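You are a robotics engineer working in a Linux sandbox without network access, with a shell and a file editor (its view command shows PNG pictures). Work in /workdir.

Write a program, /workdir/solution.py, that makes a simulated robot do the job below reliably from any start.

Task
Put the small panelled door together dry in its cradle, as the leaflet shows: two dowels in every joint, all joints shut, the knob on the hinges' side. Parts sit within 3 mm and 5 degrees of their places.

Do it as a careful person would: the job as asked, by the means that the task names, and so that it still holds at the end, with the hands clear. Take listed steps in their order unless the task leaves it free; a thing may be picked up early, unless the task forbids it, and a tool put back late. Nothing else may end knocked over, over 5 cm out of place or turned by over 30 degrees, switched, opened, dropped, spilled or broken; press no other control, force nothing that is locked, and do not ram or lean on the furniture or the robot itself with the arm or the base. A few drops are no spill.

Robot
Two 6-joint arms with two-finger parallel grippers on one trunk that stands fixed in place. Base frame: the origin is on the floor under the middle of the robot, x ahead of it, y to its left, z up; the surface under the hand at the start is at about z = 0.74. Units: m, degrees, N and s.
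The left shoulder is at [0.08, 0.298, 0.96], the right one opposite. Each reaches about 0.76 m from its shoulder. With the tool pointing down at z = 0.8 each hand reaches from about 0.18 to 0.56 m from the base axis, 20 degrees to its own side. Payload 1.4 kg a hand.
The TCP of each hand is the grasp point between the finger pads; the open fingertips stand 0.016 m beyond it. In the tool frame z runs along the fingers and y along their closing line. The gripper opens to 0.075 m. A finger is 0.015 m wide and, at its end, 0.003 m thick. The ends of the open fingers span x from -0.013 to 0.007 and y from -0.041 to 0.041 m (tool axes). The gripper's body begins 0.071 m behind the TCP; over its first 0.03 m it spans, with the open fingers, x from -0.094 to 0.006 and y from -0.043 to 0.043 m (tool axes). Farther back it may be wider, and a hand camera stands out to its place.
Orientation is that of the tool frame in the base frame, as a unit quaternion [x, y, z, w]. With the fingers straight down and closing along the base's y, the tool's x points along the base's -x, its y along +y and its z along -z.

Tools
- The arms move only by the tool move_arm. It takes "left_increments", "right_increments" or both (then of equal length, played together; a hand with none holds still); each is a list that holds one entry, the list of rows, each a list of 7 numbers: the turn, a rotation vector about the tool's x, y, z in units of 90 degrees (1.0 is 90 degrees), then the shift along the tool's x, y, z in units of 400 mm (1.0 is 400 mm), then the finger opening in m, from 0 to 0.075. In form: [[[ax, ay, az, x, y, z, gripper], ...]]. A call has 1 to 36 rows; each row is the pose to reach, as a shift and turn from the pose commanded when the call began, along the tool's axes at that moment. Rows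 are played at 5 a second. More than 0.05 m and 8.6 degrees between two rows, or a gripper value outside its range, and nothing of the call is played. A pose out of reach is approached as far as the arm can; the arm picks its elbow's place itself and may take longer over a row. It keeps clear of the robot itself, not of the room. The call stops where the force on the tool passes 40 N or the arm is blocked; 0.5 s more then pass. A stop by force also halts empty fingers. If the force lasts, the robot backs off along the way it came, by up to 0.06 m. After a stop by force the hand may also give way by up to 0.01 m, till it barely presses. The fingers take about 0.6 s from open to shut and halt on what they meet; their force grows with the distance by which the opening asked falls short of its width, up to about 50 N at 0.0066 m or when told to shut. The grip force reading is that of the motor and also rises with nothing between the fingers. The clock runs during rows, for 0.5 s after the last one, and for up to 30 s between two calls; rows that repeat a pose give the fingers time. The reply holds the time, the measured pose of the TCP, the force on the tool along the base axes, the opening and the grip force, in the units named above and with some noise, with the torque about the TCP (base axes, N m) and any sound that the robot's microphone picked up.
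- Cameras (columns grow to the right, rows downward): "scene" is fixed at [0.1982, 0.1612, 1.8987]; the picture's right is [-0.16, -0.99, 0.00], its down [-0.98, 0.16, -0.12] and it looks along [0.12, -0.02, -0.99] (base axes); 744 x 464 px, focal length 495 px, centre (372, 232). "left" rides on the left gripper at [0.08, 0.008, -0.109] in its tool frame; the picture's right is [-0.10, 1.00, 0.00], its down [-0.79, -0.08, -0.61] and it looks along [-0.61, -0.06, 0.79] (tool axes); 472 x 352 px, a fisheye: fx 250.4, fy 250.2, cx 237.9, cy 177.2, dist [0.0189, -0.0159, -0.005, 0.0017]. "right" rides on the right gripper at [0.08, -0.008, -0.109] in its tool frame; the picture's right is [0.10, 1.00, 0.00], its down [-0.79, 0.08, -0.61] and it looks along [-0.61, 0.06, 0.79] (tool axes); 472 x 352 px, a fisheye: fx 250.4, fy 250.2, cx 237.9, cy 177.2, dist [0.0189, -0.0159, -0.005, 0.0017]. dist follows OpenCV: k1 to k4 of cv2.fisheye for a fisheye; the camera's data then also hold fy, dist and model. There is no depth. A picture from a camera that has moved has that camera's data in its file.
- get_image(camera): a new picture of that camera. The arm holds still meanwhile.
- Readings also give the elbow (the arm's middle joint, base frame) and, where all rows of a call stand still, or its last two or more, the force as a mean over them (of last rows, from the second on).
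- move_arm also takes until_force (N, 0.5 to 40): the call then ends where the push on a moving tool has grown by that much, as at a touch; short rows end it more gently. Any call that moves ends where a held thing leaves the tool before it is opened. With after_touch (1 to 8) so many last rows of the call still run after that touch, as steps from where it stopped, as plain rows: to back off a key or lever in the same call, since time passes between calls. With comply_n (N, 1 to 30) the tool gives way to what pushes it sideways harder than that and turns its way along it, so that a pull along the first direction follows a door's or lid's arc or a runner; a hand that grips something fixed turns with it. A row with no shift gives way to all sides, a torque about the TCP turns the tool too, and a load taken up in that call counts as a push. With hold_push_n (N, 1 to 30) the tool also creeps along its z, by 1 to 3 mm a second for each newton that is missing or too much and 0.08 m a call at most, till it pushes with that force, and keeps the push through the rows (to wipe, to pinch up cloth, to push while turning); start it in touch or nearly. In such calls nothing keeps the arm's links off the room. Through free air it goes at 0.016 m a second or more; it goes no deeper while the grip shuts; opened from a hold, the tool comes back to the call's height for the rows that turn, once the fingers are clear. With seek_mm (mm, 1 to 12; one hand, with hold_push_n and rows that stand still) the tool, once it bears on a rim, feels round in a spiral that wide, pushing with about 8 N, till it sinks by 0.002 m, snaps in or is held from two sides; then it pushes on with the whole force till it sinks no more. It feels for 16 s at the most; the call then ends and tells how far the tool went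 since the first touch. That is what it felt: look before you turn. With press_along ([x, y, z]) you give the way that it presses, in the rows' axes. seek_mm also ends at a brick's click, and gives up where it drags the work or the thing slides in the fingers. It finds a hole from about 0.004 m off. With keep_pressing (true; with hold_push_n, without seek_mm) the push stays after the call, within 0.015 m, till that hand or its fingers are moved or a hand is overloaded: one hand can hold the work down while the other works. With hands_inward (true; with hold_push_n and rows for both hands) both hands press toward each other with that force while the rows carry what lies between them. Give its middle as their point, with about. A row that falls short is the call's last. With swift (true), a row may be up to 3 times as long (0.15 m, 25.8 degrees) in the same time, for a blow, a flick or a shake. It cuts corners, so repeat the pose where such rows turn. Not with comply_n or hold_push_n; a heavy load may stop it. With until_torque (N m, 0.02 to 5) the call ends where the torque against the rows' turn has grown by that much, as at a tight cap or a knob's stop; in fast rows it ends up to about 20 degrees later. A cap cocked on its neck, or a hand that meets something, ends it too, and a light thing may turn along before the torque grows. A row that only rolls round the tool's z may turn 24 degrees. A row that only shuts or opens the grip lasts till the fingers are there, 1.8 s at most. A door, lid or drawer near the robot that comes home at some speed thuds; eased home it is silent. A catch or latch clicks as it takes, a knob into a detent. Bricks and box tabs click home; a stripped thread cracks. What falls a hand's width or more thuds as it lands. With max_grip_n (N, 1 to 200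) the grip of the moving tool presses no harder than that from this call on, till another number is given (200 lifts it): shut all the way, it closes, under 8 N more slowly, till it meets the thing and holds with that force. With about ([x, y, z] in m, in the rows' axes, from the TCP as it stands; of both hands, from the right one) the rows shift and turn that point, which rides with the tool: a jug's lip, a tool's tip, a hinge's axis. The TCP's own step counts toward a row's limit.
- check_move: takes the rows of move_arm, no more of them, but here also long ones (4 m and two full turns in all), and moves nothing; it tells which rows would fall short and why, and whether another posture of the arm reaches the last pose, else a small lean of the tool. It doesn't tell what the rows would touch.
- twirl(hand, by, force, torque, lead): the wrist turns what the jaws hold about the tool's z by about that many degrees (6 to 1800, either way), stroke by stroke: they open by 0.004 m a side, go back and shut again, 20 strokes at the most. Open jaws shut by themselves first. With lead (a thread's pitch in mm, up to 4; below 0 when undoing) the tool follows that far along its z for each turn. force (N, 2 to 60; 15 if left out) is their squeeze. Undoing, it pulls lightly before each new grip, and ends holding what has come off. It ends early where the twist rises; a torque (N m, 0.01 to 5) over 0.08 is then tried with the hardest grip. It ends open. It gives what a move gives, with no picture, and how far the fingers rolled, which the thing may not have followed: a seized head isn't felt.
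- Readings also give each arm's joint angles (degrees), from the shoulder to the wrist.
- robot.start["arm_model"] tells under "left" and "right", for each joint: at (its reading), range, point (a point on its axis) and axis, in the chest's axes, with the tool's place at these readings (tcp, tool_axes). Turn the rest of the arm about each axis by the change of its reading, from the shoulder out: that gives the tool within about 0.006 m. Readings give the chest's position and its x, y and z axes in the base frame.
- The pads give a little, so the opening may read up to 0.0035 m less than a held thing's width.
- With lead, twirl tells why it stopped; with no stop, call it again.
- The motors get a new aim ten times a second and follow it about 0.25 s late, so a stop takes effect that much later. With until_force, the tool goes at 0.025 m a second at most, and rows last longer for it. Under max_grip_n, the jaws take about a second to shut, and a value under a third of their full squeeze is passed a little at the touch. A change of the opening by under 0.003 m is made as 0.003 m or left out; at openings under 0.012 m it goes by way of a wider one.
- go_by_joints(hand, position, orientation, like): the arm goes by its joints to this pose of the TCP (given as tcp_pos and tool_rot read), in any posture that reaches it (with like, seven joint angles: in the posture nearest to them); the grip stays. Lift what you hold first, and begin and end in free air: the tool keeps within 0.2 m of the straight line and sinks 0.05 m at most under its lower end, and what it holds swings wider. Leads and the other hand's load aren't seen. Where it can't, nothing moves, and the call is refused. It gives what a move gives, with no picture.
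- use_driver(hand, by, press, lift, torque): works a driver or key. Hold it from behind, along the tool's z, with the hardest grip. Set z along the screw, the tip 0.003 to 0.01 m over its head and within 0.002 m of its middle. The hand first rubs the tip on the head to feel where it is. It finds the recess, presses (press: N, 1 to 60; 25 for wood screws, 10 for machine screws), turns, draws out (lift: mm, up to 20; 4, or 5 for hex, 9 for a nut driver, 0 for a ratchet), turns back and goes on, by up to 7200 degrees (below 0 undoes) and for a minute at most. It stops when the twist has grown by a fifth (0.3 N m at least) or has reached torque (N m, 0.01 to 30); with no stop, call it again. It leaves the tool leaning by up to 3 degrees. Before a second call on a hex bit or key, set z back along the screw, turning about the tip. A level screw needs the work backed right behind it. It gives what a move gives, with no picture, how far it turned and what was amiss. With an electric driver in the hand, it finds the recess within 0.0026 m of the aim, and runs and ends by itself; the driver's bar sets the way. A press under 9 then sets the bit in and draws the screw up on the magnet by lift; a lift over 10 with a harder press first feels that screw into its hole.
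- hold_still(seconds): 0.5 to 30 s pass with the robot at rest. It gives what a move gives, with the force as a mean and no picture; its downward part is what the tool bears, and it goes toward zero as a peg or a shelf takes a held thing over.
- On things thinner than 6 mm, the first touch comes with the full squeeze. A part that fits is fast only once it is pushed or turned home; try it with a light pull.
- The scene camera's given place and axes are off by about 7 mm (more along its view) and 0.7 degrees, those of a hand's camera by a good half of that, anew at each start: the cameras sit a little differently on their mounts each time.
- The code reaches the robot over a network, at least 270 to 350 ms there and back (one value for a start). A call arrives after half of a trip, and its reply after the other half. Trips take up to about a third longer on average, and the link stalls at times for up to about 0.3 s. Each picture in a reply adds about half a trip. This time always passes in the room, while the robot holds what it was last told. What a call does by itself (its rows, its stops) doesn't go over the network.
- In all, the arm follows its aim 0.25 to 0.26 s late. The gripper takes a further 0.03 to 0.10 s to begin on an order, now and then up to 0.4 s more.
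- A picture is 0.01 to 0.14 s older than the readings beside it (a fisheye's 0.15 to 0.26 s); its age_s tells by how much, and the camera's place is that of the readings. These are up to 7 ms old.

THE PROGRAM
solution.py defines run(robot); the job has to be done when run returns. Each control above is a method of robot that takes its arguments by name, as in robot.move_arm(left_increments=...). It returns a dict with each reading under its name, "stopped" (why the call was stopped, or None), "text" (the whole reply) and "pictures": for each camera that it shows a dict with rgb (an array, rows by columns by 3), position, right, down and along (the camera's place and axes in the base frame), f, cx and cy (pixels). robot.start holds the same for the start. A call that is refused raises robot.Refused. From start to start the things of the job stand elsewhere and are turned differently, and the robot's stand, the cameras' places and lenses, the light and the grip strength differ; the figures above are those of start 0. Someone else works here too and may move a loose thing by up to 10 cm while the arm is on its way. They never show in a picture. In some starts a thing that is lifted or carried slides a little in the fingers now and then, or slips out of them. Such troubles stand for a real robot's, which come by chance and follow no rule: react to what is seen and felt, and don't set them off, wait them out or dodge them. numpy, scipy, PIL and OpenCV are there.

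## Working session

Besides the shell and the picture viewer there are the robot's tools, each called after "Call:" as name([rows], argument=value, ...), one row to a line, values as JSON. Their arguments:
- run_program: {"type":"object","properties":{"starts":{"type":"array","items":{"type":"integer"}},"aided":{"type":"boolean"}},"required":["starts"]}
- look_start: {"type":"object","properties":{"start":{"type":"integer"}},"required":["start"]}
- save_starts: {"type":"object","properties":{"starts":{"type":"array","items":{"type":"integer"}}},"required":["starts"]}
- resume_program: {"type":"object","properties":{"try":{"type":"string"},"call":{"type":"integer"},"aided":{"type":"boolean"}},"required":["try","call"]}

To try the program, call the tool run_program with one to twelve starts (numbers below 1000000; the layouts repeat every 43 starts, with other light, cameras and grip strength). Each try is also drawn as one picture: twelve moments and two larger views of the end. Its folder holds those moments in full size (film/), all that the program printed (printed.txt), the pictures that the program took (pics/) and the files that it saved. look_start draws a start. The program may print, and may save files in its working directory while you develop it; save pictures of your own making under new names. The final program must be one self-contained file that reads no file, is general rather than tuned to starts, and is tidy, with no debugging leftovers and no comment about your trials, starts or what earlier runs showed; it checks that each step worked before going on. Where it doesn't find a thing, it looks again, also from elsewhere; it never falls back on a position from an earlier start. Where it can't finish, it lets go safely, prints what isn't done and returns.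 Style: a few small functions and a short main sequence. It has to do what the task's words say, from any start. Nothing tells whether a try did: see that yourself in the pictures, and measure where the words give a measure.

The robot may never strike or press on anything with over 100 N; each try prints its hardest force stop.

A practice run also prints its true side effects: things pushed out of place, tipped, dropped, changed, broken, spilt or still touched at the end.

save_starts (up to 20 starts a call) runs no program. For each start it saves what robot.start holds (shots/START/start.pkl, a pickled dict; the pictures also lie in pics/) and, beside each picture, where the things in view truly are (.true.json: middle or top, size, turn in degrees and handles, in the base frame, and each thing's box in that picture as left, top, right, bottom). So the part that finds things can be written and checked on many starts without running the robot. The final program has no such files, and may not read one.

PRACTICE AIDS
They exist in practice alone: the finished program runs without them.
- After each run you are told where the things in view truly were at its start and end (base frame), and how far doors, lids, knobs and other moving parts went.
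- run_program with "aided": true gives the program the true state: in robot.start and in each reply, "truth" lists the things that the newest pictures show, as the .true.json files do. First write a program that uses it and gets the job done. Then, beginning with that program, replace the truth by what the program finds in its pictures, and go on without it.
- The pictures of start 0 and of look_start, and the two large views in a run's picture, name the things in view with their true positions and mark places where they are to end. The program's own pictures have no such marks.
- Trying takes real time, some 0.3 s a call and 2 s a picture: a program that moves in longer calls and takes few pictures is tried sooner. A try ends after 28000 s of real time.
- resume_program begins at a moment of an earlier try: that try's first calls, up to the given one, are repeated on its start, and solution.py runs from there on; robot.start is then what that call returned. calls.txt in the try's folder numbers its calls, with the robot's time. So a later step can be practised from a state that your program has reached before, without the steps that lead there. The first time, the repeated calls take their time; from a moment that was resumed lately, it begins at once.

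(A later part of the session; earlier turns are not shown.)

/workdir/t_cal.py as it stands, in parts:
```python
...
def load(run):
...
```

```bash
cd /workdir; cat src/e_find.py src/f_plan.py
```

```text
# ---------------------------------------------------------------- finding things

class Space:
    """The cells above the table through which the views don't see its blue, and that no known thing fills."""
    CELL, CORNER, SIZE = 2.5 * MM, np.array([-252.5, -602.5, 5]) * MM, (230, 481, 24)

    def __init__(self, views, known):
        self.views, self.known, self.cells = views, [], np.indices(self.SIZE, np.int16).reshape(3, -1).T
        votes = np.zeros(len(self.cells), np.uint8)
        for view in views:
            votes += self.look_up(view, view.warmth < 0.15)
            self.cells, votes = self.cells[votes < 2], votes[votes < 2]
        for thing in known:
            self.add(thing)

    def look_up(self, view, mask):
        """What a mask over a view holds at each cell."""
        parts = (view.project(part * self.CELL + self.CORNER) for part in np.array_split(self.cells, 10))
        return np.concatenate([sample(mask.astype(np.uint8), uv, cv2.INTER_NEAREST) * view.shows(uv) for uv in parts])

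    def add(self, thing):
        self.known.append(thing)
        self.cells = self.cells[distance(thing.solids(), self.cells * self.CELL + self.CORNER) > MM]

    def guesses(self, kind, rests, least):
        """Of poses with these rotations and heights, those that strange wood fills best and surrounds least."""
        shape, wood = SHAPES[kind], np.zeros(self.SIZE, np.float32)
        votes = sum(self.look_up(view, view.strange_wood(self.known)) for view in self.views)
        wood[tuple(self.cells.T)] = 1 if kind == 'leaflet' else np.minimum(0.2 + votes / 10, 1)
        probes = np.random.default_rng(0).uniform(shape.points.min(0) - 0.01, shape.points.max(0) + 0.01, (20000, 3))
        depth = distance(shape.solids, probes)
        core, halo = probes[(depth < -2 * MM) & (depth > -0.01)], probes[(depth > 4 * MM) & (depth < 9 * MM)]
        rows, small = [], kind == 'dowel'
        for k, (R, z) in enumerate(rests):
            cells = self.cells[self.cells[:, 2] == round(((z if small else 0.012) - self.CORNER[2]) / self.CELL)]
            cells = (cells if small else cells[~(cells[:, :2] % 2).any(1)]) * (1, 1, 0)
            shares = []
            for points in (core, halo):
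                points = points @ R.T + (z - self.CORNER[2]) * UP
                points = points[(points[:, 2] > -2 * MM) & (points[:, 2] < (0.055 if small else 0.018))][:40]
                index = cells[:, None] + np.round(points / self.CELL).astype(int)
                shares.append(wood.flat[np.ravel_multi_index(np.moveaxis(index, -1, 0), self.SIZE, 'clip')].mean(1))
            places = cells * self.CELL + (*self.CORNER[:2], z)
            rows.append(np.c_[shares[0] - 0.6 * shares[1], np.full(len(cells), k), places])
        rows = np.vstack(rows)
        rows = rows[np.argsort(-rows[:, 0])[:np.sum(rows[:, 0] > least)]]
        poses = np.array([pose(R) for R, _ in rests])[rows[:, 1].astype(int)]
        poses[:, :3, 3] = rows[:, 2:]
        best = np.flatnonzero(self.borne(poses))[:9000] if small else slice(2000)
        return poses[best][np.argsort(-least * rows[best, 0] - self.rate(kind, poses[best], 1 if small else 3))]

    def borne(self, poses):
        """Which of these dowels don't stand upright in the air or in a solid thing."""
        feet, borne = poses[:, :3, 3] - 20 * MM * UP, abs(poses[:, 2, 2]) < np.cos(7 * DEG)
        for thing in self.known:
            gap = distance(thing.solids(), feet + 2.5 * MM * UP)
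            borne |= (distance(thing.solids(), feet - 2.5 * MM * UP) < 0) & ((gap > 0) | (thing.kind == 'rack'))
        return borne | (feet[:, 2] < 2.5 * MM)

    def rate(self, kind, poses, leeway):
        """How well the upper edges of a shape match the views at each of many poses."""
        edges, small = SHAPES[kind].edges[SHAPES[kind].edges[:, 2] > -12 * MM], kind == 'dowel'
        edges = edges[::1 + len(edges) // 50]
        total, count = 0, 2
        for view in self.views:
            turned = facing(kind, poses, view.eye)
            uv = view.project(carry(turned, edges[:, :3]))
            run = view.project(carry(turned, edges[:, :3] + 1e-4 * edges[:, 3:])) - uv
            match, weight = view.match(uv, run, leeway).mean(1), view.shows(uv).mean(1)
            if small:
                tops = carry(turned, [(0, 0, 17 * MM)])[:, 0]
                weight = view.clear(tops, self.known) * np.minimum(1, (0.3 / length(view.eye - tops)) ** 2)
                match *= weight * (sample(view.warmth, view.project(tops)) > 0.6)
            total, count = total + match, count + weight
        return total / count

    def best_fit(self, kind, T):
        """A thing fitted to the views from this pose and from the likeliest ones near it, with its support."""
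        freedom = spread(3, 3, 3, 8, 8, 8) if kind == 'dowel' else spread(5, 5, 0, 0, 0, 8 if kind.endswith('rail') else 2)
        best, random = (0, Thing(kind, T)), np.random.default_rng(0)
        for _ in range(4):
            thing = Thing(kind, T)
            for reaches in ((4, 3, 3), (3, 2, 1.5)):
                fit = refine(thing, self.views, self.known, freedom, reaches)
            best = max(best, (fit.support * (fit.samples > 80), thing), key=lambda pair: pair[0])
            if not 0.25 < best[0] < 0.68 or not self.plausible(best[1]):
                break
            centre = pose(p=best[1].at)
            near = centre @ twists(0.7 * freedom * random.normal(size=(400, 6))) @ inv(centre) @ best[1].T
            T = near[np.argmax(self.rate(kind, near, 1))]
        return best

    def find(self, kind, rests, total, wood=0.3, support=0.45):
        """Looks for things of a kind until so many are known; returns the new ones."""
        found, missing = [], total - sum(thing.kind.endswith(kind) for thing in self.known)
        poses = self.guesses(kind, rests, wood) if missing > 0 else []
        for _ in range(missing + 6):
            if len(found) == missing or not len(poses):
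                break
            score, thing = self.best_fit(kind, poses[0])
            good = score > support and self.plausible(thing)
            log('   ', kind, thing.at / MM, 'tilt %.0f' % (np.arccos(abs(thing.T[2, 2]).clip(0, 1)) / DEG), round(score, 2), 0, self.rate(kind, thing.T[None], 1)[0], good)  # DEV
            if good:
                found.append(thing)
                self.add(thing)
                poses = poses[distance(thing.solids(), poses[:, :3, 3]) > 4.5 * MM]
            else:
                poses = poses[length(poses[:, :3, 3] - poses[0, :3, 3]) > 7 * MM]
        return found

    def plausible(self, thing):
        body = 0.8 * thing.points() + 0.2 * thing.at
        depth = min(np.percentile(distance(t.solids(), body), 50 if t.kind == 'rack' else 10) for t in self.known)
        return depth > 0 and (thing.kind != 'dowel' or self.borne(thing.T[None]) & (self.rate('dowel', thing.T[None], 1) > 0.16))


def refine(thing, views, others, sigma, reaches=(4, 3, 2, 1.5)):
    """Moves a thing to where the views show it, by about sigma in the bench's axes."""
    fit = align([thing], views, others, sigma, pose(p=thing.at), reaches)
    thing.T = fit.move @ thing.T
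    return fit


def resting(kind, yaws, R=np.eye(3)):
    """Rotations and heights of a shape that rests on the table."""
    return [(rz(yaw * DEG) @ R, -(SHAPES[kind].points @ R[2]).min()) for yaw in yaws]


HALF_TURN = pose(rz(np.pi))
UPRIGHT_DOWELS = [(np.eye(3), z * MM) for z in (20, 26, 30, 42)]
FALLEN_DOWELS = resting('dowel', range(0, 180, 15), ry(90 * DEG)) + [
    (rz(yaw * DEG) @ ry(tilt * DEG), z * MM) for tilt, heights in ((70, (12, 20, 28)), (50, (15, 22, 30)), (25, (20, 28)))
    for z in heights for yaw in range(0, 360, 20)]
FALLEN_RAILS = resting('rail', range(0, 180, 6), ry(90 * DEG)) + resting('rail', range(0, 180, 6), rx(90 * DEG))


def groove_shade(rail, side, views, others):
    """How much darker than beside it a rail is where it may have a groove."""
    spots = np.array([(0, side * 22, z) for z in (-55, 55)] + [(0, side * 25, z) for z in (-20, 10, 40)]) * MM
    normals = np.array([-UP, UP] + [(0, side, 0)] * 3) @ rail.T[:3, :3].T
    rows = [carry(rail.T, spots + (x * MM, 0, 0)) for x in (-7.5, 0, 7.5)]
    shade, count = 0, 1e-9
    for view in views:
        sight = view.eye - rows[1]
        weight = (normals * sight).sum(1).clip(0) ** 2 / length(sight) ** 6
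        weight *= np.all([view.clear(row, [t for t in others if t is not rail]) for row in rows], axis=0)
        one, middle, other = (sample(view.tones, view.project(row))[:, 0] for row in rows)
        shade, count = shade + weight @ (1 - middle / np.minimum(one, other)).clip(-0.2), count + weight.sum()
    return shade / count


def tell_grooves(rail, views, others):
    """Names a rail by its grooves; an end rail is turned so that its groove faces along its y."""
    shades = [groove_shade(rail, side, views, others) for side in (1, -1)]
    log('    grooves', np.array(shades))  # DEV
    rail.kind = 'middle rail' if min(shades) > 0.17 else 'end rail'
    if rail.kind == 'end rail' and shades[1] > shades[0]:
        rail.T = rail.T @ HALF_TURN


def square_up(dowel):
    """Turns a dowel about its axis so that its y is level; one that about stands or lies is taken to do so."""
    axis = dowel.T[:3, 2] * np.copysign(1, dowel.T[2, 2])
    tilt = np.arccos(min(axis[2], 1))
    tilt = 0 if tilt < 7 * DEG else 90 * DEG if tilt > 83 * DEG else tilt
    lying = tilt == 90 * DEG and dowel.at[2] < 8 * MM
    dowel.T = pose(rz(np.arctan2(axis[1], axis[0])) @ ry(tilt), (*dowel.at[:2], 5 * MM if lying else dowel.at[2]))


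def take_stock(views, door, earlier):
    """The loose things that the views show. Those known from earlier are first sought where they were."""
    space = Space(views, door)
    for thing in earlier:
        support, thing = space.best_fit(thing.kind, thing.T)
        gone = sum(view.misses(thing, space.known) for view in views) > 1
        log('    earlier', thing.kind, thing.at / MM, round(support, 2), gone)  # DEV
        if support > 0.35 and not gone and space.plausible(thing):
            space.add(thing)
    space.find('leaflet', resting('leaflet', range(-20, 21, 2)), 1)
    space.find('rack', resting('rack', range(0, 180, 3)), 1)
    for stile in space.find('knob stile', resting('knob stile', range(0, 360, 2)), 1):
        knobs = [carry(stile.T, [(side * 27 * MM, y * MM, 0) for y in (-5, 0, 5)]) for side in (-1, 1)]
        seen = [sum((sample(view.warmth, view.project(knob)) > 0.15) | ~view.clear(knob, []) for view in views) for knob in knobs]
        log('    knob', seen)  # DEV
        if seen[1].sum() > seen[0].sum():
            stile.T = stile.T @ HALF_TURN
    space.find('stand', resting('stand', range(0, 180, 3)), 1)
    for stand, side in product([t for t in space.known if t.kind == 'stand'], (-1, 1)):
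        panel = Thing('panel', stand.T @ pose(p=(0, side * 60 * MM, 52 * MM)))
        fit = refine(panel, views, space.known, spread(2, 2, 0.3, 1, 1, 1))
        log('    panel', round(fit.support, 2), fit.samples)  # DEV
        if fit.support > 0.35 and all(length(panel.at - t.at) > 20 * MM for t in space.known):
            space.add(panel)
    space.find('rail', resting('rail', range(0, 180, 10)), 3)
    space.find('rail', FALLEN_RAILS, 3)
    for rests, wood, support in ((UPRIGHT_DOWELS, 0.05, 0.55), (FALLEN_DOWELS, 0.45, 0.33), (UPRIGHT_DOWELS, 0.3, 0.55)):
        space.find('dowel', rests, 12, wood, support)
    loose = space.known[len(door):]
    for thing in loose:
        if thing.family == 'rail':
            tell_grooves(thing, views, space.known)
        elif thing.kind == 'dowel':
            square_up(thing)
    return loose


def seen_in_door(part, views, things):
    """A part of the door as the views show it: as it should be if they hardly show it, None if it is gone."""
    seen, pivot = Thing(part.kind, part.T), pose(p=part.at)
    others = [seen if t is part else t for t in things]
    view = max(views, key=lambda view: len(view.open_edges(seen, others)))
    edges = view.open_edges(seen, others)
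    if len(edges) < 12:
        return seen
    move = search(view, edges, pivot, np.array([[0, 0, 5 * MM, 0, 0, 0]]))
    fit = align([seen], views, others, spread(0.7, 0.5, 4, 1 if part.family == 'stile' else 0.2, 0.3, 0.3), pivot, move=move)
    seen.T = fit.move @ seen.T
    log('  seen', part.kind, part.at[1:] / MM, round(move[2, 3] / MM, 1), offset(part.T, seen.T) / UNIT, round(fit.support, 2), fit.samples)  # DEV
    return seen if fit.support > 0.2 else None


# ---------------------------------------------------------------- planning

def in_door(kind, y, z, T=np.eye(4)):
    return Thing(kind, shifted(T, np.array([0, y, z]) * MM))


LOWER_DOWELS, UPPER_DOWELS = ([in_door('dowel', y, z) for y in HOLES] for z in (STILE_TOP, RAIL_TOP))
RAILS = [in_door('end rail', -125, 100), in_door('middle rail', 0, 100), in_door('end rail', 125, 100, HALF_TURN)]
PANELS = [in_door('panel', y, 99) for y in (-62.5, 62.5)]


@dataclass(eq=False)
class Grip:
    """The tool's pose in a thing's frame, the thing's width there, and how unhandy that is."""
    T: np.ndarray
    width: float
    cost: float


def make_grip(point, yaw, pitch, width, cost=0.0, pad=(0, 0, 0)):
    """The grip that lays a point of the pads on a point of the thing, in mm and degrees."""
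    R = pointing(yaw * DEG, pitch * DEG)
    return Grip(pose(R, (point - R @ pad) * MM), width * MM, cost)


GRIPS = {
    'dowel': [make_grip((0, 0, 12), 0, p, 10, abs(p - 20) / 15, (0, 0, 9)) for p in (20, 8, 32, 44, -5, -20)]
    + [make_grip((0, 0, 10), 0, 53, 10, 5, (0, 0, 12.5)), make_grip((0, 0, 12), 0, -46, 10, 6, (3.5, 0, 13.5))]
    + [make_grip((0, 0, z), 0, p, 10, 8, (2, 0, 12.5)) for p in (70, 90, -70) for z in (0, 13)],
    'rail': [make_grip((0, 0, 42), yaw, p, width, abs(p - 15) / 15 + (width < 30), (-3, 0, 0))
             for yaw, width in ((0, 50), (90, 24), (180, 50), (270, 24)) for p in (15, 0, 28, 40, 52, -15, -46)]
    + [make_grip((0, 0, 0), yaw, 90, width, 8, (0, 0, 8)) for yaw, width in ((0, 50), (90, 24), (180, 50), (270, 24))],
    'panel': [make_grip((0, y, 60 - depth), 90, p, 5, abs(p - 8) / 30 + depth / 30 + abs(y) / 40)
              for p in range(-40, 25, 8) for y in (0, -12, 12, 24) for depth in (15, 30, 45, 60)],
    'stile': [make_grip((0, side * y, 2), side * 90, p, 24, abs(p) / 30 + y / 20)
              for side in (1, -1) for p in range(-45, 46, 15) for y in (26, 38, 50)],
}
FLIPS = [np.eye(4), pose(ry(np.pi))]
SYMMETRIES = {
    'dowel': np.array([flip @ pose(rz(yaw * DEG)) for flip in FLIPS for yaw in range(0, 360, 15)]),
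    'end rail': np.array(FLIPS),
    'middle rail': np.array(FLIPS + [HALF_TURN @ flip for flip in FLIPS]),
    'panel': np.array([np.eye(4), HALF_TURN]),
    'knob stile': np.array([np.eye(4)]),
}
RESTS = {
    'dowel': [resting('dowel', [0]), resting('dowel', range(0, 180, 45), ry(90 * DEG))],
    'rail': [resting('rail', range(0, 360, 45)), resting('rail', range(0, 360, 45), ry(90 * DEG))],
    'panel': [resting('panel', range(0, 180, 30))],
    'stile': [resting('knob stile', range(0, 360, 20))],
}


class Surroundings:
    """The table and things that a hand has to keep clear of."""

    def __init__(self, things):
        self.parts = [(t.points(), t.solids()) for t in things]
        self.bounds = np.array([(points.min(0), points.max(0)) for points, _ in self.parts])

    def near(self, points, margin):
        near = (points.min(0) - margin < self.bounds[:, 1]) & (self.bounds[:, 0] < points.max(0) + margin)
        return [self.parts[k] for k in np.flatnonzero(near.all(1))]

    def gap(self, thing, table=-1.5 * MM):
        points, solids = thing.points(), thing.solids()
        gaps = [points[:, 2].min() - table, 30 * MM]
        for their_points, their_solids in self.near(points, 30 * MM):
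            gaps += [distance(their_solids, points).min(), distance(solids, their_points).min()]
        return min(gaps)

    def arm_gap(self, hand, q):
        """The gap to the wrist and the forearm."""
        _, _, elbow, wrist, centre, _ = carry(hand.base, links(q)[1])
        points = np.vstack([np.linspace(centre, wrist, 3), np.linspace(wrist, elbow, 7)])
        return min([30 * MM] + [distance(solids, points).min() - 42 * MM for _, solids in self.near(points, 70 * MM)])

    def hides(self, point, eye):
        return any(hidden(eye, point[None], solids, 0)[0] for _, solids in self.near(np.array([point, eye]), 0))


def approach_cost(hand, T, thing, opening, around, way):
    """How unhandy it is to bring the gripper straight down to a pose at a thing; way is how far that goes."""
    pivot = thing.foot() + way * UP
    top, lean = hand.within_reach(shifted(T, (way + 4 * MM) * UP), pivot, 9 if thing.kind == 'panel' else 3)
    if top is None:
        return np.inf
    gap = around.arm_gap(hand, hand.joints_for(T))
    for height in np.linspace(0, way + 20 * MM, 4):
        gap = min(gap, around.gap(hand.gripper(shifted(T, height * UP), opening)))
        if gap < 0.5 * MM:
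            return np.inf
    return lean + 8 * MM / gap + 4 * around.hides(pivot + 5 * MM * UP, (hand.tool_at(top) @ hand.camera)[:3, 3])


def best_approach(hand, thing, grip, opening, around, way):
    """The cost and tool pose of the handiest way to hold a thing in a grip where it is."""
    poses = thing.T @ SYMMETRIES[thing.kind] @ grip.T
    q = inverse(inv(hand.base) @ poses) - hand.model[6:12]
    costs = 6 * DEG / room(q).clip(1e-6) + (q[:, 4] ** 2 + 0.4 * q[:, 5] ** 2) + 20 * poses[:, 2, 1] ** 2
    costs[(room(q) < 2 * DEG) | (poses[:, 2, 2] > -0.4) | (abs(poses[:, 2, 1]) > 0.4)] = np.inf
    best = np.inf, None
    for k in np.argsort(costs):
        if costs[k] >= best[0]:
            break
        cost = costs[k] + approach_cost(hand, poses[k], thing, opening, around, way)
        best = min(best, (cost, poses[k]), key=lambda pair: pair[0])
    return best


@dataclass
class Move:
    """A hand takes a thing in a grip and brings it to a pose."""
    cost: float = np.inf
    hand: Hand = None
    thing: Thing = None
    grip: Grip = None
    start: np.ndarray = None
    end: np.ndarray = None
    goal: Thing = None


WAY_IN = {'dowel': 20 * MM, 'rail': 20 * MM, 'panel': 116 * MM, 'stile': 20 * MM}
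WAY_OUT = {'dowel': 20 * MM, 'rail': 20 * MM, 'panel': 30 * MM, 'stile': 20 * MM}


class Planner:
    """Plans moves among things as they now stand."""

    def __init__(self, hands, things):
        self.hands, self.things = hands, things
        self.around = lru_cache(None)(lambda moved: Surroundings([t for t in things if t is not moved]))
        self.take, self.put = lru_cache(None)(self.take), lru_cache(None)(self.put)

    def take(self, hand, thing, grip):
        return best_approach(hand, thing, grip, grip.width + 10 * MM, self.around(thing), WAY_OUT[thing.family])

    def put(self, hand, goal, grip):
        return best_approach(hand, goal, grip, max(grip.width + 6 * MM, 13 * MM), self.around(None), WAY_IN[goal.family])

    def grips(self, thing):
        return product(sorted(GRIPS[thing.family], key=lambda grip: grip.cost), self.hands)

    def in_place(self, thing, goal=None):
        """The handiest way to take hold of a thing where it is."""
        best = Move()
        for grip, hand in self.grips(thing):
            if grip.cost + 0.5 > best.cost:
                break
            take, start = self.take(hand, thing, grip)
            if grip.cost + take < best.cost:
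                best = Move(grip.cost + take, hand, thing, grip, start, start, goal)
        return best

    def direct(self, thing, goal, limit=np.inf):
        """The handiest move of a thing to a goal."""
        best = Move()
        for grip, hand in self.grips(thing):
            if grip.cost + 1 > min(best.cost, limit):
                break
            put, end = self.put(hand, goal, grip)
            if grip.cost + put < best.cost:
                take, start = self.take(hand, thing, grip)
                if grip.cost + put + take < best.cost:
                    best = Move(grip.cost + put + take, hand, thing, grip, start, end, goal)
        return best

    def free_places(self, thing, rests):
        """The thing as it could rest on the table, beginning with the places that both arms reach best."""
        chest = self.hands[0].base @ inv(self.hands[0].foot)
        spots = carry(chest, [(x, y, 0.74) for x in np.arange(0.26, 0.52, 0.03) for y in np.arange(-0.48, 0.49, 0.04)])
        for spot, (R, z) in product(sorted(spots, key=lambda spot: length(spot - carry(chest, (0.35, 0, 0.74)))), rests):
            place = Thing(thing.kind, pose(R, (*spot[:2], z)))
            if place.points()[:, 0].min() > -0.24 and self.around(thing).gap(place, -np.inf) > 25 * MM:
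                yield place

    def aside(self, move):
        """The move that brings what a hand holds to a free place instead."""
        for place in self.free_places(move.thing, sum(RESTS[move.thing.family], [])):
            cost, end = self.put(move.hand, place, move.grip)
            if cost < 15:
                return replace(move, end=end, goal=place)
        raise NoWay(f'there is no room for the {move.thing.kind}')

    def roundabout(self, thing, goals, coming=()):
        """The move to a place on the table from which a thing gets on best, when other things have come."""
        others, best, least = [t for t in self.things if t is not thing], Move(), np.inf
        now, later = Planner(self.hands, others), Planner(self.hands, [*others, *coming])
        for rests in RESTS[thing.family]:
            for place in islice(self.free_places(thing, rests), 25 * len(rests)):
                move = now.direct(thing, place, least)
                if move.cost < least:
                    onward = min(later.direct(place, goal, least - move.cost).cost for goal in goals)
                    onward = min(onward, 40 + min(later.in_place(place).cost, 30))
                    if move.cost + onward < least:
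                        best, least = move, move.cost + onward
            if best.hand:
                break
        return best


def next_move(hands, things, loose, goals):
    """The handiest move of a loose part to one of the goals, else towards them.

    Parts that the rails and panels would shut in go first, and dowels of that sort are moved away in time.
    """
    coming = [part for part in RAILS + PANELS if part not in things]
    now, later = Planner(hands, things), Planner(hands, things + coming)
    urge = {t: min(later.in_place(t).cost, 40) for t in loose if t.family in ('dowel', goals[0].family)}
    if goals == RAILS:
        for dowel in (t for t in urge if t.kind == 'dowel' and urge[t] > now.in_place(t).cost + 6):
            if (move := now.roundabout(dowel, UPPER_DOWELS[::2], coming)).hand:
                return move
    pairs = [(thing, goal) for thing in urge for goal in goals if thing.kind == goal.kind]
    move = min((now.direct(*pair) for pair in pairs), default=Move(), key=lambda move: move.cost - urge.get(move.thing, 0))
    for thing in sorted(dict(pairs), key=urge.get):
        if move.hand is None and thing.kind != 'panel':
            move = now.roundabout(thing, [goal for goal in goals if goal.kind == thing.kind])
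    if move.hand is None:
        raise NoWay(f'no {goals[0].family} is within reach' if pairs else f'a {goals[0].family} is missing')
    return move


def route(hand, goal, around, height, opening):
    """Three legs of readings that lead to a pose: straight up, across at a height or over what is higher, and down."""
    def gap(q):
        return min(around.arm_gap(hand, q), *map(around.gap, hand.body(hand.tool_at(q), opening)))

    def rise(T, margin):
        """How far a pose must rise to be clear."""
        lift = max(0, height - hand.lowest(T))
        while gap(q := hand.near(shifted(T, lift * UP))) < margin or hand.lowest(hand.tool_at(q)) < height - 3 * MM:
            lift += 10 * MM
        return lift

    def climb(T, lift):
        return [hand.near(shifted(T, z * UP)) for z in np.linspace(0, lift, 2 + int(lift / (20 * MM)))]

    ends, ways = (hand.tool, goal), []
    lifts = np.array([rise(T, 12 * MM) for T in ends])
    first, last = (hand.near(shifted(T, lift * UP)) for T, lift in zip(ends, lifts))
    shares = np.linspace(0, 1, 4 + int(abs(last - first).max() / (4 * DEG)))
    for inward in (0, 0.06, 0.12, 0.18):
        with suppress(NoWay):
            poses = [shifted(hand.tool_at(first + share * (last - first)), (-inward * np.sin(np.pi * share), 0, 0))
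                     for share in shares]
            more = np.r_[0, [rise(T, 20 * MM if abs(last - first).max() > 8 * DEG else 10 * MM) for T in poses[1:-1]], 0]
            more = ndimage.maximum_filter1d(more, 3)
            across = np.array([hand.near(shifted(T, lift * UP)) for T, lift in zip(poses, more)])
            least = min(map(gap, np.vstack([across, (across[1:] + across[:-1]) / 2])))
            log('    route', inward, lifts / MM, more / MM, 'least %.0f' % (least / MM))  # DEV
            if least > 8 * MM and min(length(forward(q)[:2, 3]) for q in across) > 0.13:
                ways.append((more.max() + inward / 2, more[[0, -1]] + lifts, across))
                if more.max() < 35 * MM:
                    break
    if not ways:
        raise NoWay(f'the {hand.side} hand has no free way')
    _, lifts, across = min(ways, key=lambda way: way[0])
    up, down = (climb(T, lift) if lift > MM else [] for T, lift in zip(ends, lifts))
    return up[1:], list(across[1:]), down[-2::-1]
```

```bash
cd /workdir; cat src/g_work.py exp/dev.py exp/all.py exp/f1.py build.sh L t11.py t9.py
```

```text
# ---------------------------------------------------------------- the work

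SWAYS = {'dowel': (0, 0, 5), 'rail': (2.5, 0, 0), 'stile': (2, 0, 0)}
# A panel's way down its grooves: depth of its near corner and push towards it in mm, roll and lean in degrees,
# and how deep the near and the far corner must then be.
THREADING = [(7, -3, 7, 3, (3, -9)), (8, 3, 6, 2, (3, -9)), (13, 3, 1.5, 2, (3, 3)), (30, 0, 0, 0, (20, 20)),
             (60, 0, 0, 0, (50, 50)), (90, 0, 0, 0, (80, 80)), (114, 0, 0, 0, (105, 105)), (120, 0, 0, 0, (113, 113))]


class Job:
    """The two hands, the door as far as it is built, and the things that are still loose."""

    def __init__(self, robot):
        self.hands, self.busy = [Hand(robot, side) for side in ('left', 'right')], None
        self.door, self.loose, self.surveys, self.stale = list(CRADLE), [], 0, False
        self.steps = [LOWER_DOWELS, RAILS, PANELS, UPPER_DOWELS, [in_door('knob stile', 0, 177.5)]]

    @property
    def things(self):
        left = self.hands[0]
        return [*self.door, *self.loose, Thing('trunk', left.base @ inv(left.foot))]

    def missing(self):
        """For each step that is not done, the places that are still empty."""
        steps = [[goal for goal in step if all(length(goal.at - t.at) > 8 * MM for t in self.door)] for step in self.steps]
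        return [step for step in steps if step]

    # ------------------------------------------------------------ moving and looking

    def ceiling(self):
        """The height at which the hands pass over the loose things."""
        return 25 * MM + max(t.points()[:, 2].max() for t in [CRADLE[1], *self.loose] if t.kind != 'leaflet')

    def go(self, hand, T, height=None, opening=None):
        """Brings a hand to a pose over the tops of things, once the other is out of the way."""
        if self.busy not in (None, hand):
            self.park()
        self.busy = hand
        opening = hand.opening if opening is None else opening
        up, across, down = route(hand, T, Surroundings(self.things), height or self.ceiling(), opening)
        hand.travel(up, 0.025)
        hand.opening = opening
        hand.travel(across)
        hand.travel(down, 0.025)

    def park(self):
        if self.busy:
            self.go(self.busy, self.busy.tool_at(self.busy.parked()), HEADROOM)
            self.busy = None

    def look(self, hand, T, opening):
        """A picture from a pose, or from as far above it as things demand."""
        around = Surroundings(self.things)
        while min(around.gap(hand.gripper(hand.tool_at(q := hand.near(T)), opening)), around.arm_gap(hand, q)) < 20 * MM:
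            T = shifted(T, 15 * MM * UP)
        self.go(hand, T, HEADROOM, opening)
        hand.play_rows([hand.aim])
        return hand.picture()

    def picture(self, hand):
        """A picture from where a hand is; it is noted if a loose thing has gone from its place."""
        view = hand.picture()
        things = self.things + hand.body(view.gripper.T)[1:] * bool(hand.load)
        for thing in self.loose:
            if view.misses(thing, things):
                log('  GONE', thing.kind, thing.at / MM); snap('gone', view, [thing])  # DEV
                self.stale = True
        return view

    def survey(self):
        """Each hand looks round the bench and so learns where it stands; then the loose things are noted."""
        views, random = [], np.random.default_rng(self.surveys)
        self.park()
        for hand in self.hands:
            hand.go_by_joints(hand.parked())
        for hand in self.hands:
            if views and not self.surveys:
                hand.stands_beside(self.hands[0])
            own = []
            for k, (target, angles) in enumerate(LOOKOUTS[hand.side]):
                elsewhere = random.uniform(-1, 1, 5) * (40, 40, 15, 5, 5) * bool(self.surveys)
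                with suppress(NoWay):
                    T = lookout(hand, target + elsewhere[:2], angles + elsewhere[2:])
                    own.append(self.look(hand, T, 0.075 if k in (0, 3, 7) else 0.02))
                    hand.learn(own[-1], self.door)
            hand.review(own, self.door)
            log(hand.side, len(own), len(hand.sightings), hand.base[:3, 3] / MM, hand.model[6:12] / DEG)  # DEV
            views += own
        for view in views: snap('survey', view, [])  # DEV
        self.loose = take_stock(views, self.door, self.loose)
        self.surveys, self.stale = self.surveys + 1, False
        compare(self)  # DEV

    # ------------------------------------------------------------ taking things

    def sight_thing(self, move):
        """Looks at a thing from just above it; returns the tool pose, as the arm reckons it, at which to grip."""
        hand, thing, others = move.hand, move.thing, [t for t in self.things if t is not move.thing]
        around, tilt = Surroundings(others), np.arccos(min(abs(thing.T[2, 2]), 1)) / DEG
        opening = max(move.grip.width + np.array([22, 16, 10]) * MM, key=lambda opening: (
            min(around.gap(hand.gripper(move.start, opening), -1), 5 * MM), opening))
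        rise = thing.points()[:, 2].max() + 18 * MM - hand.lowest(move.start)
        self.go(hand, shifted(move.start, rise * UP), opening=opening)
        view, leaning = self.picture(hand), 5 if 7 < tilt < 83 else 0.3
        was = thing.T  # DEV
        fit = refine(thing, [view], others, spread(4, 4, 0.7, leaning, leaning, 4), (9, 6, 4, 3, 2, 1.5))
        snap('hover', view, [thing]); log('  hover', offset(was, thing.T) / UNIT, round(fit.support, 2), fit.samples)  # DEV
        if thing.family == 'rail': log('  shades', thing.kind, 100 * np.array([groove_shade(thing, side, [view], others) for side in (1, -1)]))  # DEV
        if self.stale or fit.support < 0.3:
            raise Trouble(f'things round the {thing.kind} are not where they were')
        return fit.move @ move.start

    def pick(self, move):
        hand, thing, start = move.hand, move.thing, self.sight_thing(move)
        opening = hand.opening
        hand.lower(start)
        hand.set_opening(0)
        log('  shut', round(hand.gap / MM, 1), offset(start, hand.tool) / UNIT)  # DEV
        if not -3.5 * MM < hand.gap - move.grip.width < 2 * MM:
            hand.set_opening(opening)
            raise Trouble(f'the fingers missed the {thing.kind}')
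        self.loose.remove(thing)
        view = hand.picture()
        hand.load = Thing(thing.kind, inv(start) @ thing.T)
        hand.load.T[:3, 3] = (inv(hand.tool) @ thing.T)[:3, 3] * (1, 0, 1) + hand.load.at * (0, 1, 0)
        self.check_load(hand, view, spread(1, 0.5, 0.7, 0.5, 0.5, 0.5))

    def check_load(self, hand, view, sigma, **options):
        """Notes how the thing sits in the fingers; returns how well the view bears that out."""
        held = Thing(hand.load.kind, view.gripper.T @ hand.load.T)
        fit = align([held], [view], self.things, sigma, view.gripper.T, **options)
        held.T = fit.move @ held.T
        snap('load', view, [held]); log('  load', offset(hand.load.T, inv(view.gripper.T) @ held.T) / UNIT, round(fit.support, 2), fit.samples)  # DEV
        hand.load.T = inv(view.gripper.T) @ held.T
        return fit.support

    def inspect(self, hand, T):
        """Stops beside a pose where bare table shows behind the load's tip, and looks whether the load has slid."""
        around, T = Surroundings(self.things), shifted(T, max(0, self.ceiling() - hand.lowest(T)) * UP)

        def clutter(T):
            tip, eye = carry(T, hand.tip), carry(T, hand.camera[:3, 3])
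            behind = tip + (tip - eye) * tip[2] / (eye - tip)[2]
            return (min(map(around.gap, hand.body(T))) < 12 * MM,
                    sum(around.hides(behind + np.array([x, y, 1]) * MM, tip) for x in (-12, 12) for y in (-25, 0, 25)))

        self.go(hand, min((shifted(T, (x * MM, y * MM, 0)) for x in (-70, -95, -120, 0) for y in (0, -40, 40)), key=clutter))
        view = self.picture(hand)
        edges = view.open_edges(hand.body(view.gripper.T)[1], [])
        slide = search(view, edges, view.gripper.T, np.diag(spread(3, 0, 3, 0, 3, 0))[[0, 2, 4]])
        log('  slide', untwist(inv(view.gripper.T) @ slide @ view.gripper.T) / UNIT)  # DEV
        if self.check_load(hand, view, spread(0.8, 0.5, 0.8, 0.4, 1, 0.4), move=slide) < 0.25:
            raise Trouble(f'the {hand.load.kind} has turned in the fingers')

    # ------------------------------------------------------------ putting things in

    def seated(self, move):
        """The tool pose next to the planned one at which its load lies on the goal."""
        poses = move.goal.T @ SYMMETRIES[move.goal.kind] @ inv(move.hand.load.T)
        return poses[np.argmax((poses[:, :3, :3] * move.end[:3, :3]).sum((1, 2)))]

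    def sight_goal(self, move, mouth):
        """The tool pose, as the arm reckons it, at which its load would be home, by what shows round a point."""
        hand = move.hand
        view = self.picture(hand)
        self.check_load(hand, view, spread(0.3, 0.3, 0.3, 0.2, 0.2, 0.2), reaches=(2, 1.5))
        reckoned, things = view.T, self.things + hand.body(view.gripper.T)[1:]
        fit = locate(view, self.door, things, spread(3, 3, 3, 0.5, 0.5, 0.5), (8, 6, 4, 3, 2, 1.5))
        things[-1].T = view.gripper.T @ hand.load.T
        seat = align(self.door[1:], [view], things, spread(1.5, 1.5, 0.1, 0.1, 0.1, 0.3), pose(p=mouth), radius=0.05)
        snap('goal', view, self.door + things[-1:])  # DEV
        log('  locate', offset(reckoned @ inv(hand.camera), view.gripper.T) / UNIT, round(fit.support, 2), fit.samples, 'seat', (carry(seat.move, mouth) - mouth) / MM, round(seat.support, 2), seat.samples)  # DEV
        return reckoned @ inv(view.T) @ seat.move @ self.seated(move)

    def line_up(self, move, tip, entry):
        """Brings a point of the load to just above where it goes in; returns the tool pose for the load's home.

        The entry leads from that pose to the one at which the load begins to go in.
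        """
        hand = move.hand
        for visit in (self.inspect, self.go):
            home = self.seated(move)
            hand.tip = carry(inv(home), tip)
            visit(hand, shifted(entry @ home, 25 * MM * UP))
        for heights in ((19, 14, 10, 7), (5, 3.5, 2)):
            home = self.sight_goal(move, carry(entry, tip))
            hand.tip = carry(inv(self.seated(move)), tip)
            hand.steer(entry @ home, heights)
        return home

    def start_in(self, move):
        """Sets the load on where it goes in, until a light push sinks it; returns the tool pose for its home."""
        hand, way = move.hand, WAY_IN[move.goal.family]
        for doubt in (0, 0, -1.5, 1.5, -3, 3):
            doubt = doubt * MM * np.cross(move.end[:3, 1], UP)
            home = shifted(self.line_up(move, move.goal.foot(), pose(p=way * UP + doubt)), doubt)
            hand.steer(shifted(home, way * UP), (0.5, -1.5, -4))
            if any(hand.press(home, force) < way - sunk * MM for force, sunk in ((7, 6), (13, 2))):
                return home
            hand.press(home, 0)
        raise Trouble(f'the {move.goal.kind} does not go in')

    def push_home(self, move, home):
        """Pushes ever harder, rocking the load, until it sinks no more."""
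        hand, left = move.hand, move.hand.above(home)
        sways = np.outer((0.6, 1, 0.6, -0.6, -1, -0.6) * 2, SWAYS[move.goal.family]) * DEG
        for force in (12, 16, 19, 22, 25, 28, 28, 28)[move.goal.kind == 'dowel':]:
            was, left = left, hand.press(home, force, sways)
            if force > 12 and (left < -1.5 * MM or left < 1.5 * MM and was - left < MM):
                break
        for force in (8, 0):
            hand.press(home, force)

    @staticmethod
    def panel_pose(move, depth, push, roll, lean, sweep=0.0, yaw=0.0):
        """Leads from a panel's home to a stage of its way in; also gives its near and far lower corners."""
        side = np.sign(move.end[1, 0])
        corners = move.goal.foot() + np.outer((1, -1), (0, side * 43 * MM, 0))
        tilted = turned(np.eye(4), corners[0], np.array([-side * roll, -lean, side * yaw]) * DEG)
        return shifted(tilted, np.array([sweep, side * push, -depth]) * MM + WAY_IN['panel'] * UP), corners

    def thread(self, move, home, stages):
        """Feeds a panel through stages of its way, feeling sideways where it sticks. Did it get through?"""
        for *stage, needed in stages:
            sweeps = [[(0, 0)]] + [[(-k, -k * turn), (k, k * turn), (0, 0)] for k in (2, 4, 6) for turn in (0, 0.5)]
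            for sweep in sweeps:
                poses, corners = zip(*(self.panel_pose(move, *stage, *aside) for aside in sweep))
                move.hand.glide([T @ home for T in poses], 2 * MM)
                depths = WAY_IN['panel'] - (carry(move.hand.tool @ inv(home), corners[0]) - corners[0])[:, 2]
                log('  thread', stage[0], depths / MM, (carry(move.hand.tool @ inv(home), corners[0]) - corners[0])[:, :2] / MM, offset(home, move.hand.tool)[3:] / DEG)  # DEV
                if np.all(depths > np.array(needed) * MM):
                    break
            else:
                return False
        return True

    def start_panel(self, move):
        """Brings a panel into its grooves, first the corner that the camera sees; returns the tool pose for its home."""
        for push, sweep in ((-3, 0.3), (-3, 0.3), (-4.5, 0), (-1.5, 0.6), (-6, 0.3), (-3, 1.2), (-3, -0.6)):
            entry, corners = self.panel_pose(move, 0, push, *THREADING[0][2:4], sweep)
            home = self.line_up(move, corners[0], entry)
            home = shifted(home, (sweep * MM, np.sign(move.end[1, 0]) * (push + 3) * MM, 0))
            if self.thread(move, home, THREADING[:4]):
                return home
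            move.hand.glide([shifted(move.hand.tool, 5 * MM * UP), shifted(entry @ home, 15 * MM * UP)], 4 * MM)
        raise Trouble('the panel does not go in')

    def let_go(self, move):
        """Opens the fingers as far as there is room."""
        hand, around = move.hand, Surroundings(self.things)
        hand.load, hand.tip = None, np.zeros(3)
        openings = np.maximum(move.grip.width + np.array([18, 12, 6]) * MM, 13 * MM)
        hand.set_opening(max(openings, key=lambda o: (min(around.gap(hand.gripper(opening=o), -1), 3 * MM), o)))

    def drive_home(self, move, home):
        """Brings a part that has gone in all the way home and lets it go."""
        try:
            self.thread(move, home, THREADING[4:]) if move.goal.kind == 'panel' else self.push_home(move, home)
        finally:
            self.let_go(move)
            self.door.append(move.goal)

    def set_down(self, move):
        hand = move.hand
        for visit in (self.inspect, self.go):
            home = self.seated(move)
            hand.tip = carry(inv(home), move.goal.foot())
            visit(hand, shifted(home, 30 * MM * UP))
        hand.steer(home, (22, 14, 8, 4, 1, -2, -4))
        rest = Thing(move.goal.kind, shifted(move.goal.T, (carry(hand.tool, hand.tip) - move.goal.foot()) * (1, 1, 0)))
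        log('  set down', offset(home, hand.tool) / UNIT)  # DEV
        self.let_go(move)
        self.loose.append(rest)

    def carry_out(self, move):
        """Makes a move; what does not go in is put back on the table."""
        log(describe(move, sum(self.steps, [])))  # DEV
        self.pick(move)
        try:
            if not any(move.goal in step for step in self.steps):
                return self.set_down(move)
            self.drive_home(move, self.start_panel(move) if move.goal.kind == 'panel' else self.start_in(move))
        except Trouble:
            log('  trouble with a load:', sys.exc_info()[1])  # DEV
            move.hand.relax()
            if move.hand.load:
                self.set_down(Planner(self.hands, self.things).aside(move))
            raise

    # ------------------------------------------------------------ the steps

    def build(self, goals):
        """Fills the empty places of one step."""
        while goals := [goal for goal in goals if goal not in self.door]:
            if self.stale:
                self.survey()
            self.carry_out(next_move(self.hands, self.things, self.loose, goals))
            checkpoint(self)  # DEV

    def check_door(self):
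        """Looks at the door from the side. Parts that stand proud are pushed home, those that are gone struck off."""
        for _ in range(3):
            hand, top = min(self.hands, key=lambda hand: abs(hand.base[1, 3])), max(t.points()[:, 2].max() for t in self.door)
            views = [self.look(hand, pose(pointing(0, 15 * DEG), (-45 * MM, y * MM, top + 45 * MM)), 0.075) for y in (-70, 70)]
            for view in views:
                locate(view, self.door, self.things, spread(3, 3, 3, 0.5, 0.5, 0.5), (8, 6, 4, 3, 2, 1.5))
            seen = {part: seen_in_door(part, views, self.things) for part in self.door[2:]}
            for view in views: snap('door', view, self.door)  # DEV
            self.door = CRADLE + [part for part in seen if seen[part]]
            if len(self.door) < len(seen) + 2:
                raise Trouble('a part has come out of the door')
            proud = [part for part in seen if abs(carry(seen[part].T @ inv(part.T), part.points()) - part.points())[:, 2].max() > 2 * MM]
            if not proud:
                return
            for part in proud:
                self.press_again(part, seen[part])
        raise Trouble(f'the {proud[0].kind} does not go home')

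    def press_again(self, goal, part):
        self.door.remove(goal)
        self.loose.append(part)
        try:
            move = Planner(self.hands, self.things).in_place(part, goal)
            log('AGAIN', describe(move, [goal]))  # DEV
            self.pick(move)
        except Trouble:
            self.loose.remove(part)
            self.door.append(goal)
            raise
        home = self.seated(move)
        move.hand.tip = carry(inv(home), goal.foot())
        self.drive_home(move, shifted(home, (move.hand.tool - home)[:3, 3] * (1, 1, 0)))


def work(job, patience=10):
    """Goes through the leaflet's steps; after a trouble it looks round anew and goes on."""
    for troubles in range(patience + 1):
        try:
            if troubles or not job.surveys:
                job.survey()
                checkpoint(job)  # DEV
            while True:
                if len(job.door) > len(CRADLE):
                    job.check_door()
                if not job.missing():
                    return
                job.build(job.missing()[0])
        except Trouble as trouble:
            log('TROUBLE', trouble, '@', REC.count)  # DEV
            print(f'Trouble: {trouble}.')
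            if any(hand.load for hand in job.hands):
                return
            for hand in job.hands:
                hand.relax()


# ---------------------------------------------------------------- development harness
import pickle, time, sys, traceback, json
LOG = open('log.txt', 'w')
UNIT = np.array([MM] * 3 + [DEG] * 3)
np.set_printoptions(precision=1, suppress=True, linewidth=200)
REC = None
def log(*a):
    print(*[str(x).replace('\n', '') if isinstance(x, np.ndarray) else x for x in a], file=LOG, flush=True)

class Recorder:
    def __init__(self, robot, first=0):
        global REC
        self.robot, self.count, self.truth, self.time = robot, first, None, 0
        self.start, self.Refused, REC = robot.start, robot.Refused, self
    def __getattr__(self, name):
        def call(**kw):
            self.count += 1
            reply = getattr(self.robot, name)(**kw)
            self.truth, self.time = reply.get('truth', self.truth), reply.get('time', self.time)
            if 'truth' in reply and name == 'get_image': watch(reply['truth'])
            if reply.get('stopped') or 'ound' in reply.get('text', ''): log('   !!', self.count, reply['text'][:300].replace('\n', ' '))
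            return reply
        return call

SEEN = []
NAMES = {'fluted dowel': 'dowel', 'twin-grooved rail': 'middle rail', 'plywood door panel': 'panel', 'slotted block': 'stand', 'dowel holder': 'rack'}
JOB = None
def watch(truth):
    for t in truth:
        kind, c = NAMES.get(t['name'], t['name']), np.array(t['centre'])
        if kind in SHAPES and not any(k == kind and length(c - p) < 0.003 for k, p in SEEN):
            tips = [(h.foot @ forward(h.q))[:3, 3] for h in JOB.hands if h.load] if JOB else []
            if not any(length(c - p) < 0.12 for p in tips):
                if JOB and JOB.surveys: log('  truth new', REC.count, kind, c * 1000, t['yaw'], t['tilt'])
                SEEN.append((kind, c))
def compare(job):
    log('stock', [(t.kind[:3], *(t.at / MM).round().astype(int).tolist(), *([round(np.arccos(min(1, abs(t.T[2, 2]))) / DEG)] if abs(t.T[2, 2]) < .99 else [])) for t in job.loose], len(job.loose), 'dowels', sum(t.kind == 'dowel' for t in job.loose))

SNAPS = open('snaps.pkl', 'wb')
def snap(tag, view, things):
    ok, png = cv2.imencode('.png', view.rgb)
    pickle.dump(dict(tag=tag, call=REC.count, truth=REC.truth, things=[(t.kind, t.T.copy()) for t in things],
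                     view=dict(rgb=png, T=view.T, focal=view.focal, centre=view.centre, fisheye=view.fisheye, gripper=(view.gripper.T, view.gripper.opening))), SNAPS)
    SNAPS.flush()

def checkpoint(job):
    th = lambda ts: [(t.kind, t.T) for t in ts]
    hands = [{k: v for k, v in h.__dict__.items() if k not in ('robot', 'reply', 'sightings', 'load')} | dict(sightings=[(dict(q=v.q, torques=v.torques, lag=v.lag), s) for v, s in h.sightings.items()], load=h.load and (h.load.kind, h.load.T)) for h in job.hands]
    more = {k: v for k, v in job.__dict__.items() if k not in ('hands', 'busy', 'door', 'loose', 'steps')}
    pickle.dump(dict(hands=hands, busy=job.busy and job.busy.side, door=th(job.door[2:]), loose=th(job.loose), more=more), open(f'state_{REC.count}.pkl', 'wb'))
    log('== checkpoint', REC.count, 't=%.0f' % REC.time)

def restore(robot, run, call):
    S = pickle.load(open(f'/workdir/runs/{run}/state_{call}.pkl', 'rb'))
    job = Job(Recorder(robot, call))
    for h, d in zip(job.hands, S['hands']):
        class Stub:
            def __init__(self, d): self.__dict__ = d
        h.__dict__.update(d); h.sightings = {Stub(v): s for v, s in d.get('sightings', [])}; h.load = d['load'] and Thing(*d['load'])
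        if h.side == S['busy']: job.busy = h
    job.door += [min(sum(job.steps, []), key=lambda g: length(g.at - T[:3, 3])) for _, T in S['door']]; job.loose = [Thing(*t) for t in S['loose']]
    job.surveys = 1; job.__dict__.update(S['more'])
    global JOB; JOB = job
    return job

def angles(T):
    z = T[:3, 2]; return 'yaw %.0f pitch %.0f' % (np.arctan2(-T[0, 1], T[1, 1]) / DEG, np.arctan2(-T[2, 0], -T[2, 2]) / DEG)
def describe(m, goals):
    return f'MOVE @{REC.count} {m.hand.side} {m.thing.kind} {m.thing.at / MM} {angles(m.start)} -> {"" if m.goal in goals else "table "}{m.goal.at / MM} {angles(m.end)} cost {m.cost:.1f}'

def guarded(f):
    def run(robot):
        try:
            f(robot)
        except Exception:
            log(traceback.format_exc()); print(traceback.format_exc().splitlines()[-1])
    return run

@guarded
def run(robot):
    global JOB
    JOB = job = Job(Recorder(robot))
    work(job)
    job.park()
    log('END', [[g.kind for g in s] for s in job.missing()]); print('missing', sum(map(len, job.missing())), 'surveys', job.surveys)

@guarded
def run(robot):
    job = restore(robot, '033_start0', 718)
    job.fill(STEPS[3])
    job.fill(STEPS[4])
    job.park()
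#!/bin/sh
cd /workdir; cat src/[a-w]_*.py exp/dev.py exp/$1.py > solution.py; python -m py_compile solution.py
#!/bin/sh
grep -v -e "^    ~" -e '^    [a-z]' -e '^  sight' -e '^  File' -e '~~' -e '^^^^' /workdir/runs/$1*/log.txt | cut -c1-150
# dry run of the planner and the routes on the true layouts
from t9 import *
import lib
def log(*a): pass
lib.log=log
def dry(st):
    bench=pose(p=(*B[st][:2,3],.74)); H=hands_for(st,bench); T=things_for(st,bench); t0=time.time()
    ks=[k for k in T if k.kind=='knob stile'][0]
    if (ks.T[0,0]>0)==(st in (3,5,11,12,14,30,37,39)): ks.T=ks.T@HALF_TURN
    ks.T[:3,3]+=ks.T[:3,0]*0.011
    for k in T:
        if k.kind=='dowel': square_up(k)
    job=Job.__new__(Job); job.hands=H; job.door=list(CRADLE); job.loose=[k for k in T if k.kind!='hinge stile']; job.busy=None
    job.steps=[LOWER_DOWELS,RAILS,PANELS,UPPER_DOWELS,[in_door('knob stile',0,177.5)]]
    for h in H:
        h.q=h.aim=h.parked()
        def travel(w,step=0,h=h):
            if len(w): h.q=h.aim=w[-1]
        h.travel=travel
    out=[]
    for goals in job.steps:
        o=[]
        for n in range(14):
            goals=[g for g in goals if g not in job.door]
            if not goals: break
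            if not any(t.kind==g.kind for t in job.loose for g in goals): job.door+=goals; break
            try:
                m=next_move(H,job.things,job.loose,goals); h=m.hand; tag='%s%s%.0f'%('' if m.goal in goals else '~'+m.thing.kind[0],h.side[0].upper(),m.cost)
                o.append(tag)
                if m.thing.kind in('panel','knob stile'): o[-1]+='(%s)'%desc(m)[6:].replace(' ','')
                h.gap=h.opening=0.03
                job.go(h,shifted(m.start,(m.thing.points()[:,2].max()+.018-h.lowest(m.start))*UP),opening=m.grip.width+.016)
                h.q=h.near(m.start); h.gap=m.grip.width; h.opening=0; job.loose.remove(m.thing); h.load=Thing(m.thing.kind,inv(m.start)@m.thing.T)
                home=job.seated(m); h.tip=carry(inv(home),m.goal.foot())
                job.go(h,shifted(home,(WAY_IN[m.goal.family]+.025)*UP))
                h.q=h.near(home); h.load=None; h.tip=np.zeros(3); h.gap=h.opening=m.grip.width+.008
                (job.door if m.goal in goals else job.loose).append(m.goal)
            except Trouble as e:
                o.append('!!'+str(e)); job.door+=goals
                for h in H: h.load=None; h.tip=np.zeros(3); h.q=h.parked()
        out.append(' '.join(o))
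    print('%2d %.2f %5.2f'%(st,*bench[:2,3]),' | '.join(out),'%.0fs'%(time.time()-t0),flush=True)
for st in map(int,sys.argv[1:]): dry(st)
from lib import *
B=pickle.load(open('benches.pkl','rb'))
class Rb: pass
def hands_for(st,bench):
    rb=Rb(); rb.start=pickle.load(open(f'shots/{st}/start.pkl','rb')); H=[Hand(rb,s) for s in ('left','right')]
    for h in H: h.stand=inv(bench)@h.foot
    return H
def things_for(st,bench):
    out=[]
    for x in truth(st):
        kind={'fluted dowel':'dowel','twin-grooved rail':'middle rail','plywood door panel':'panel'}.get(x['name'],x['name'])
        if kind not in SHAPES: continue
        R=rz((x['yaw']-90)*DEG)@ry(x['tilt']*DEG) if kind!='dowel' else rz(x['yaw']*DEG)@ry(x['tilt']*DEG)
        T=inv(bench)@pose(R,x['centre']); out.append(Thing(kind,T))
    return out
def at(kind,y,z,R=np.eye(3)): return Thing(kind,pose(R,(0,y*MM,z*MM)))



def desc(m):
    if m.hand is None: return '   ---      '
    G=m.grip.T; return '%s%4.1f p%+3.0f d%2.0f'%(m.hand.side[0].upper(),m.cost,np.arctan2(G[2,0]*-1,-G[2,2])/DEG,m.thing.shape.points[:,2].max()/MM-G[2,3]/MM)
if __name__=='__main__':
  for x,y,st in sorted((round(b[0,3],2),round(b[1,3],2),k) for k,b in B.items()):
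    bench=pose(p=(*B[st][:2,3],.74)); H=hands_for(st,bench); T=things_for(st,bench); t=time.time()
    fixed=[*CRADLE,Thing('trunk',inv(bench))]
    big=[k for k in T if k.kind!='dowel']; o=[]
    P=Planner(H,fixed+big+D1)
    for g in RL: o+=[min((P.direct(k,g) for k in big if k.kind==g.kind),key=lambda m:m.cost)]
    o+=[max((min((P.direct(k,g) for g in RL if k.kind==g.kind),key=lambda m:m.cost) for k in big if 'rail' in k.kind),key=lambda m:m.cost)]
    big=[k for k in big if 'rail' not in k.kind]; P=Planner(H,fixed+big+RL)
    pp=[k for k in big if k.kind=='panel']
    o+=min(([P.direct(a,PN[0]),P.direct(b,PN[1])] for a,b in (pp,pp[::-1])),key=lambda l:min(l[0].cost,99)+min(l[1].cost,99))
    ks=[k for k in big if k.kind=='knob stile'][0]
    if (ks.T[0,0]>0)==(st in (3,5,11,12,14,30,37,39)): ks.T=ks.T@HALF_TURN
    o+=[Planner(H,fixed+[ks]+RL+PN+D2).direct(ks,KS)]
    print('%2d %.2f %5.2f'%(st,x,y),'|'.join(map(desc,o[1:])),'%.0fs'%(time.time()-t),flush=True)
```

```bash
cd /workdir; cp -r src old/src_c6a; ./build.sh all; (OMP_NUM_THREADS=1 nohup python t11.py $(seq 0 42) > v/dry.txt 2>&1 &) ; python - <<'E'
import pickle
B=pickle.load(open('benches.pkl','rb'))
print(' '.join('%d:(%.2f,%.2f)'%(k,b[0,3],b[1,3]) for k,b in sorted(B.items(),key=lambda kb:kb[1][0,3])))
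E
```

```text
2:(0.38,0.08) 19:(0.38,0.02) 21:(0.39,0.04) 34:(0.39,0.11) 30:(0.39,0.17) 20:(0.39,0.10) 8:(0.40,0.13) 42:(0.40,0.01) 37:(0.40,0.13) 41:(0.41,0.02) 17:(0.41,0.07) 12:(0.44,0.11) 10:(0.44,0.19) 4:(0.44,0.13) 6:(0.44,0.12) 25:(0.45,0.09) 31:(0.45,0.13) 33:(0.45,0.07) 39:(0.45,0.02) 7:(0.48,0.08) 5:(0.49,0.18) 27:(0.49,0.16) 40:(0.49,-0.02) 14:(0.49,0.07) 13:(0.49,0.06) 22:(0.49,0.19) 18:(0.50,0.07) 1:(0.50,0.17) 11:(0.50,0.07) 28:(0.50,0.18) 23:(0.50,0.11) 16:(0.51,0.15) 0:(0.51,0.22) 3:(0.55,0.07) 32:(0.55,-0.09) 26:(0.55,0.12) 9:(0.55,0.17) 38:(0.55,0.12) 36:(0.56,0.13)
```

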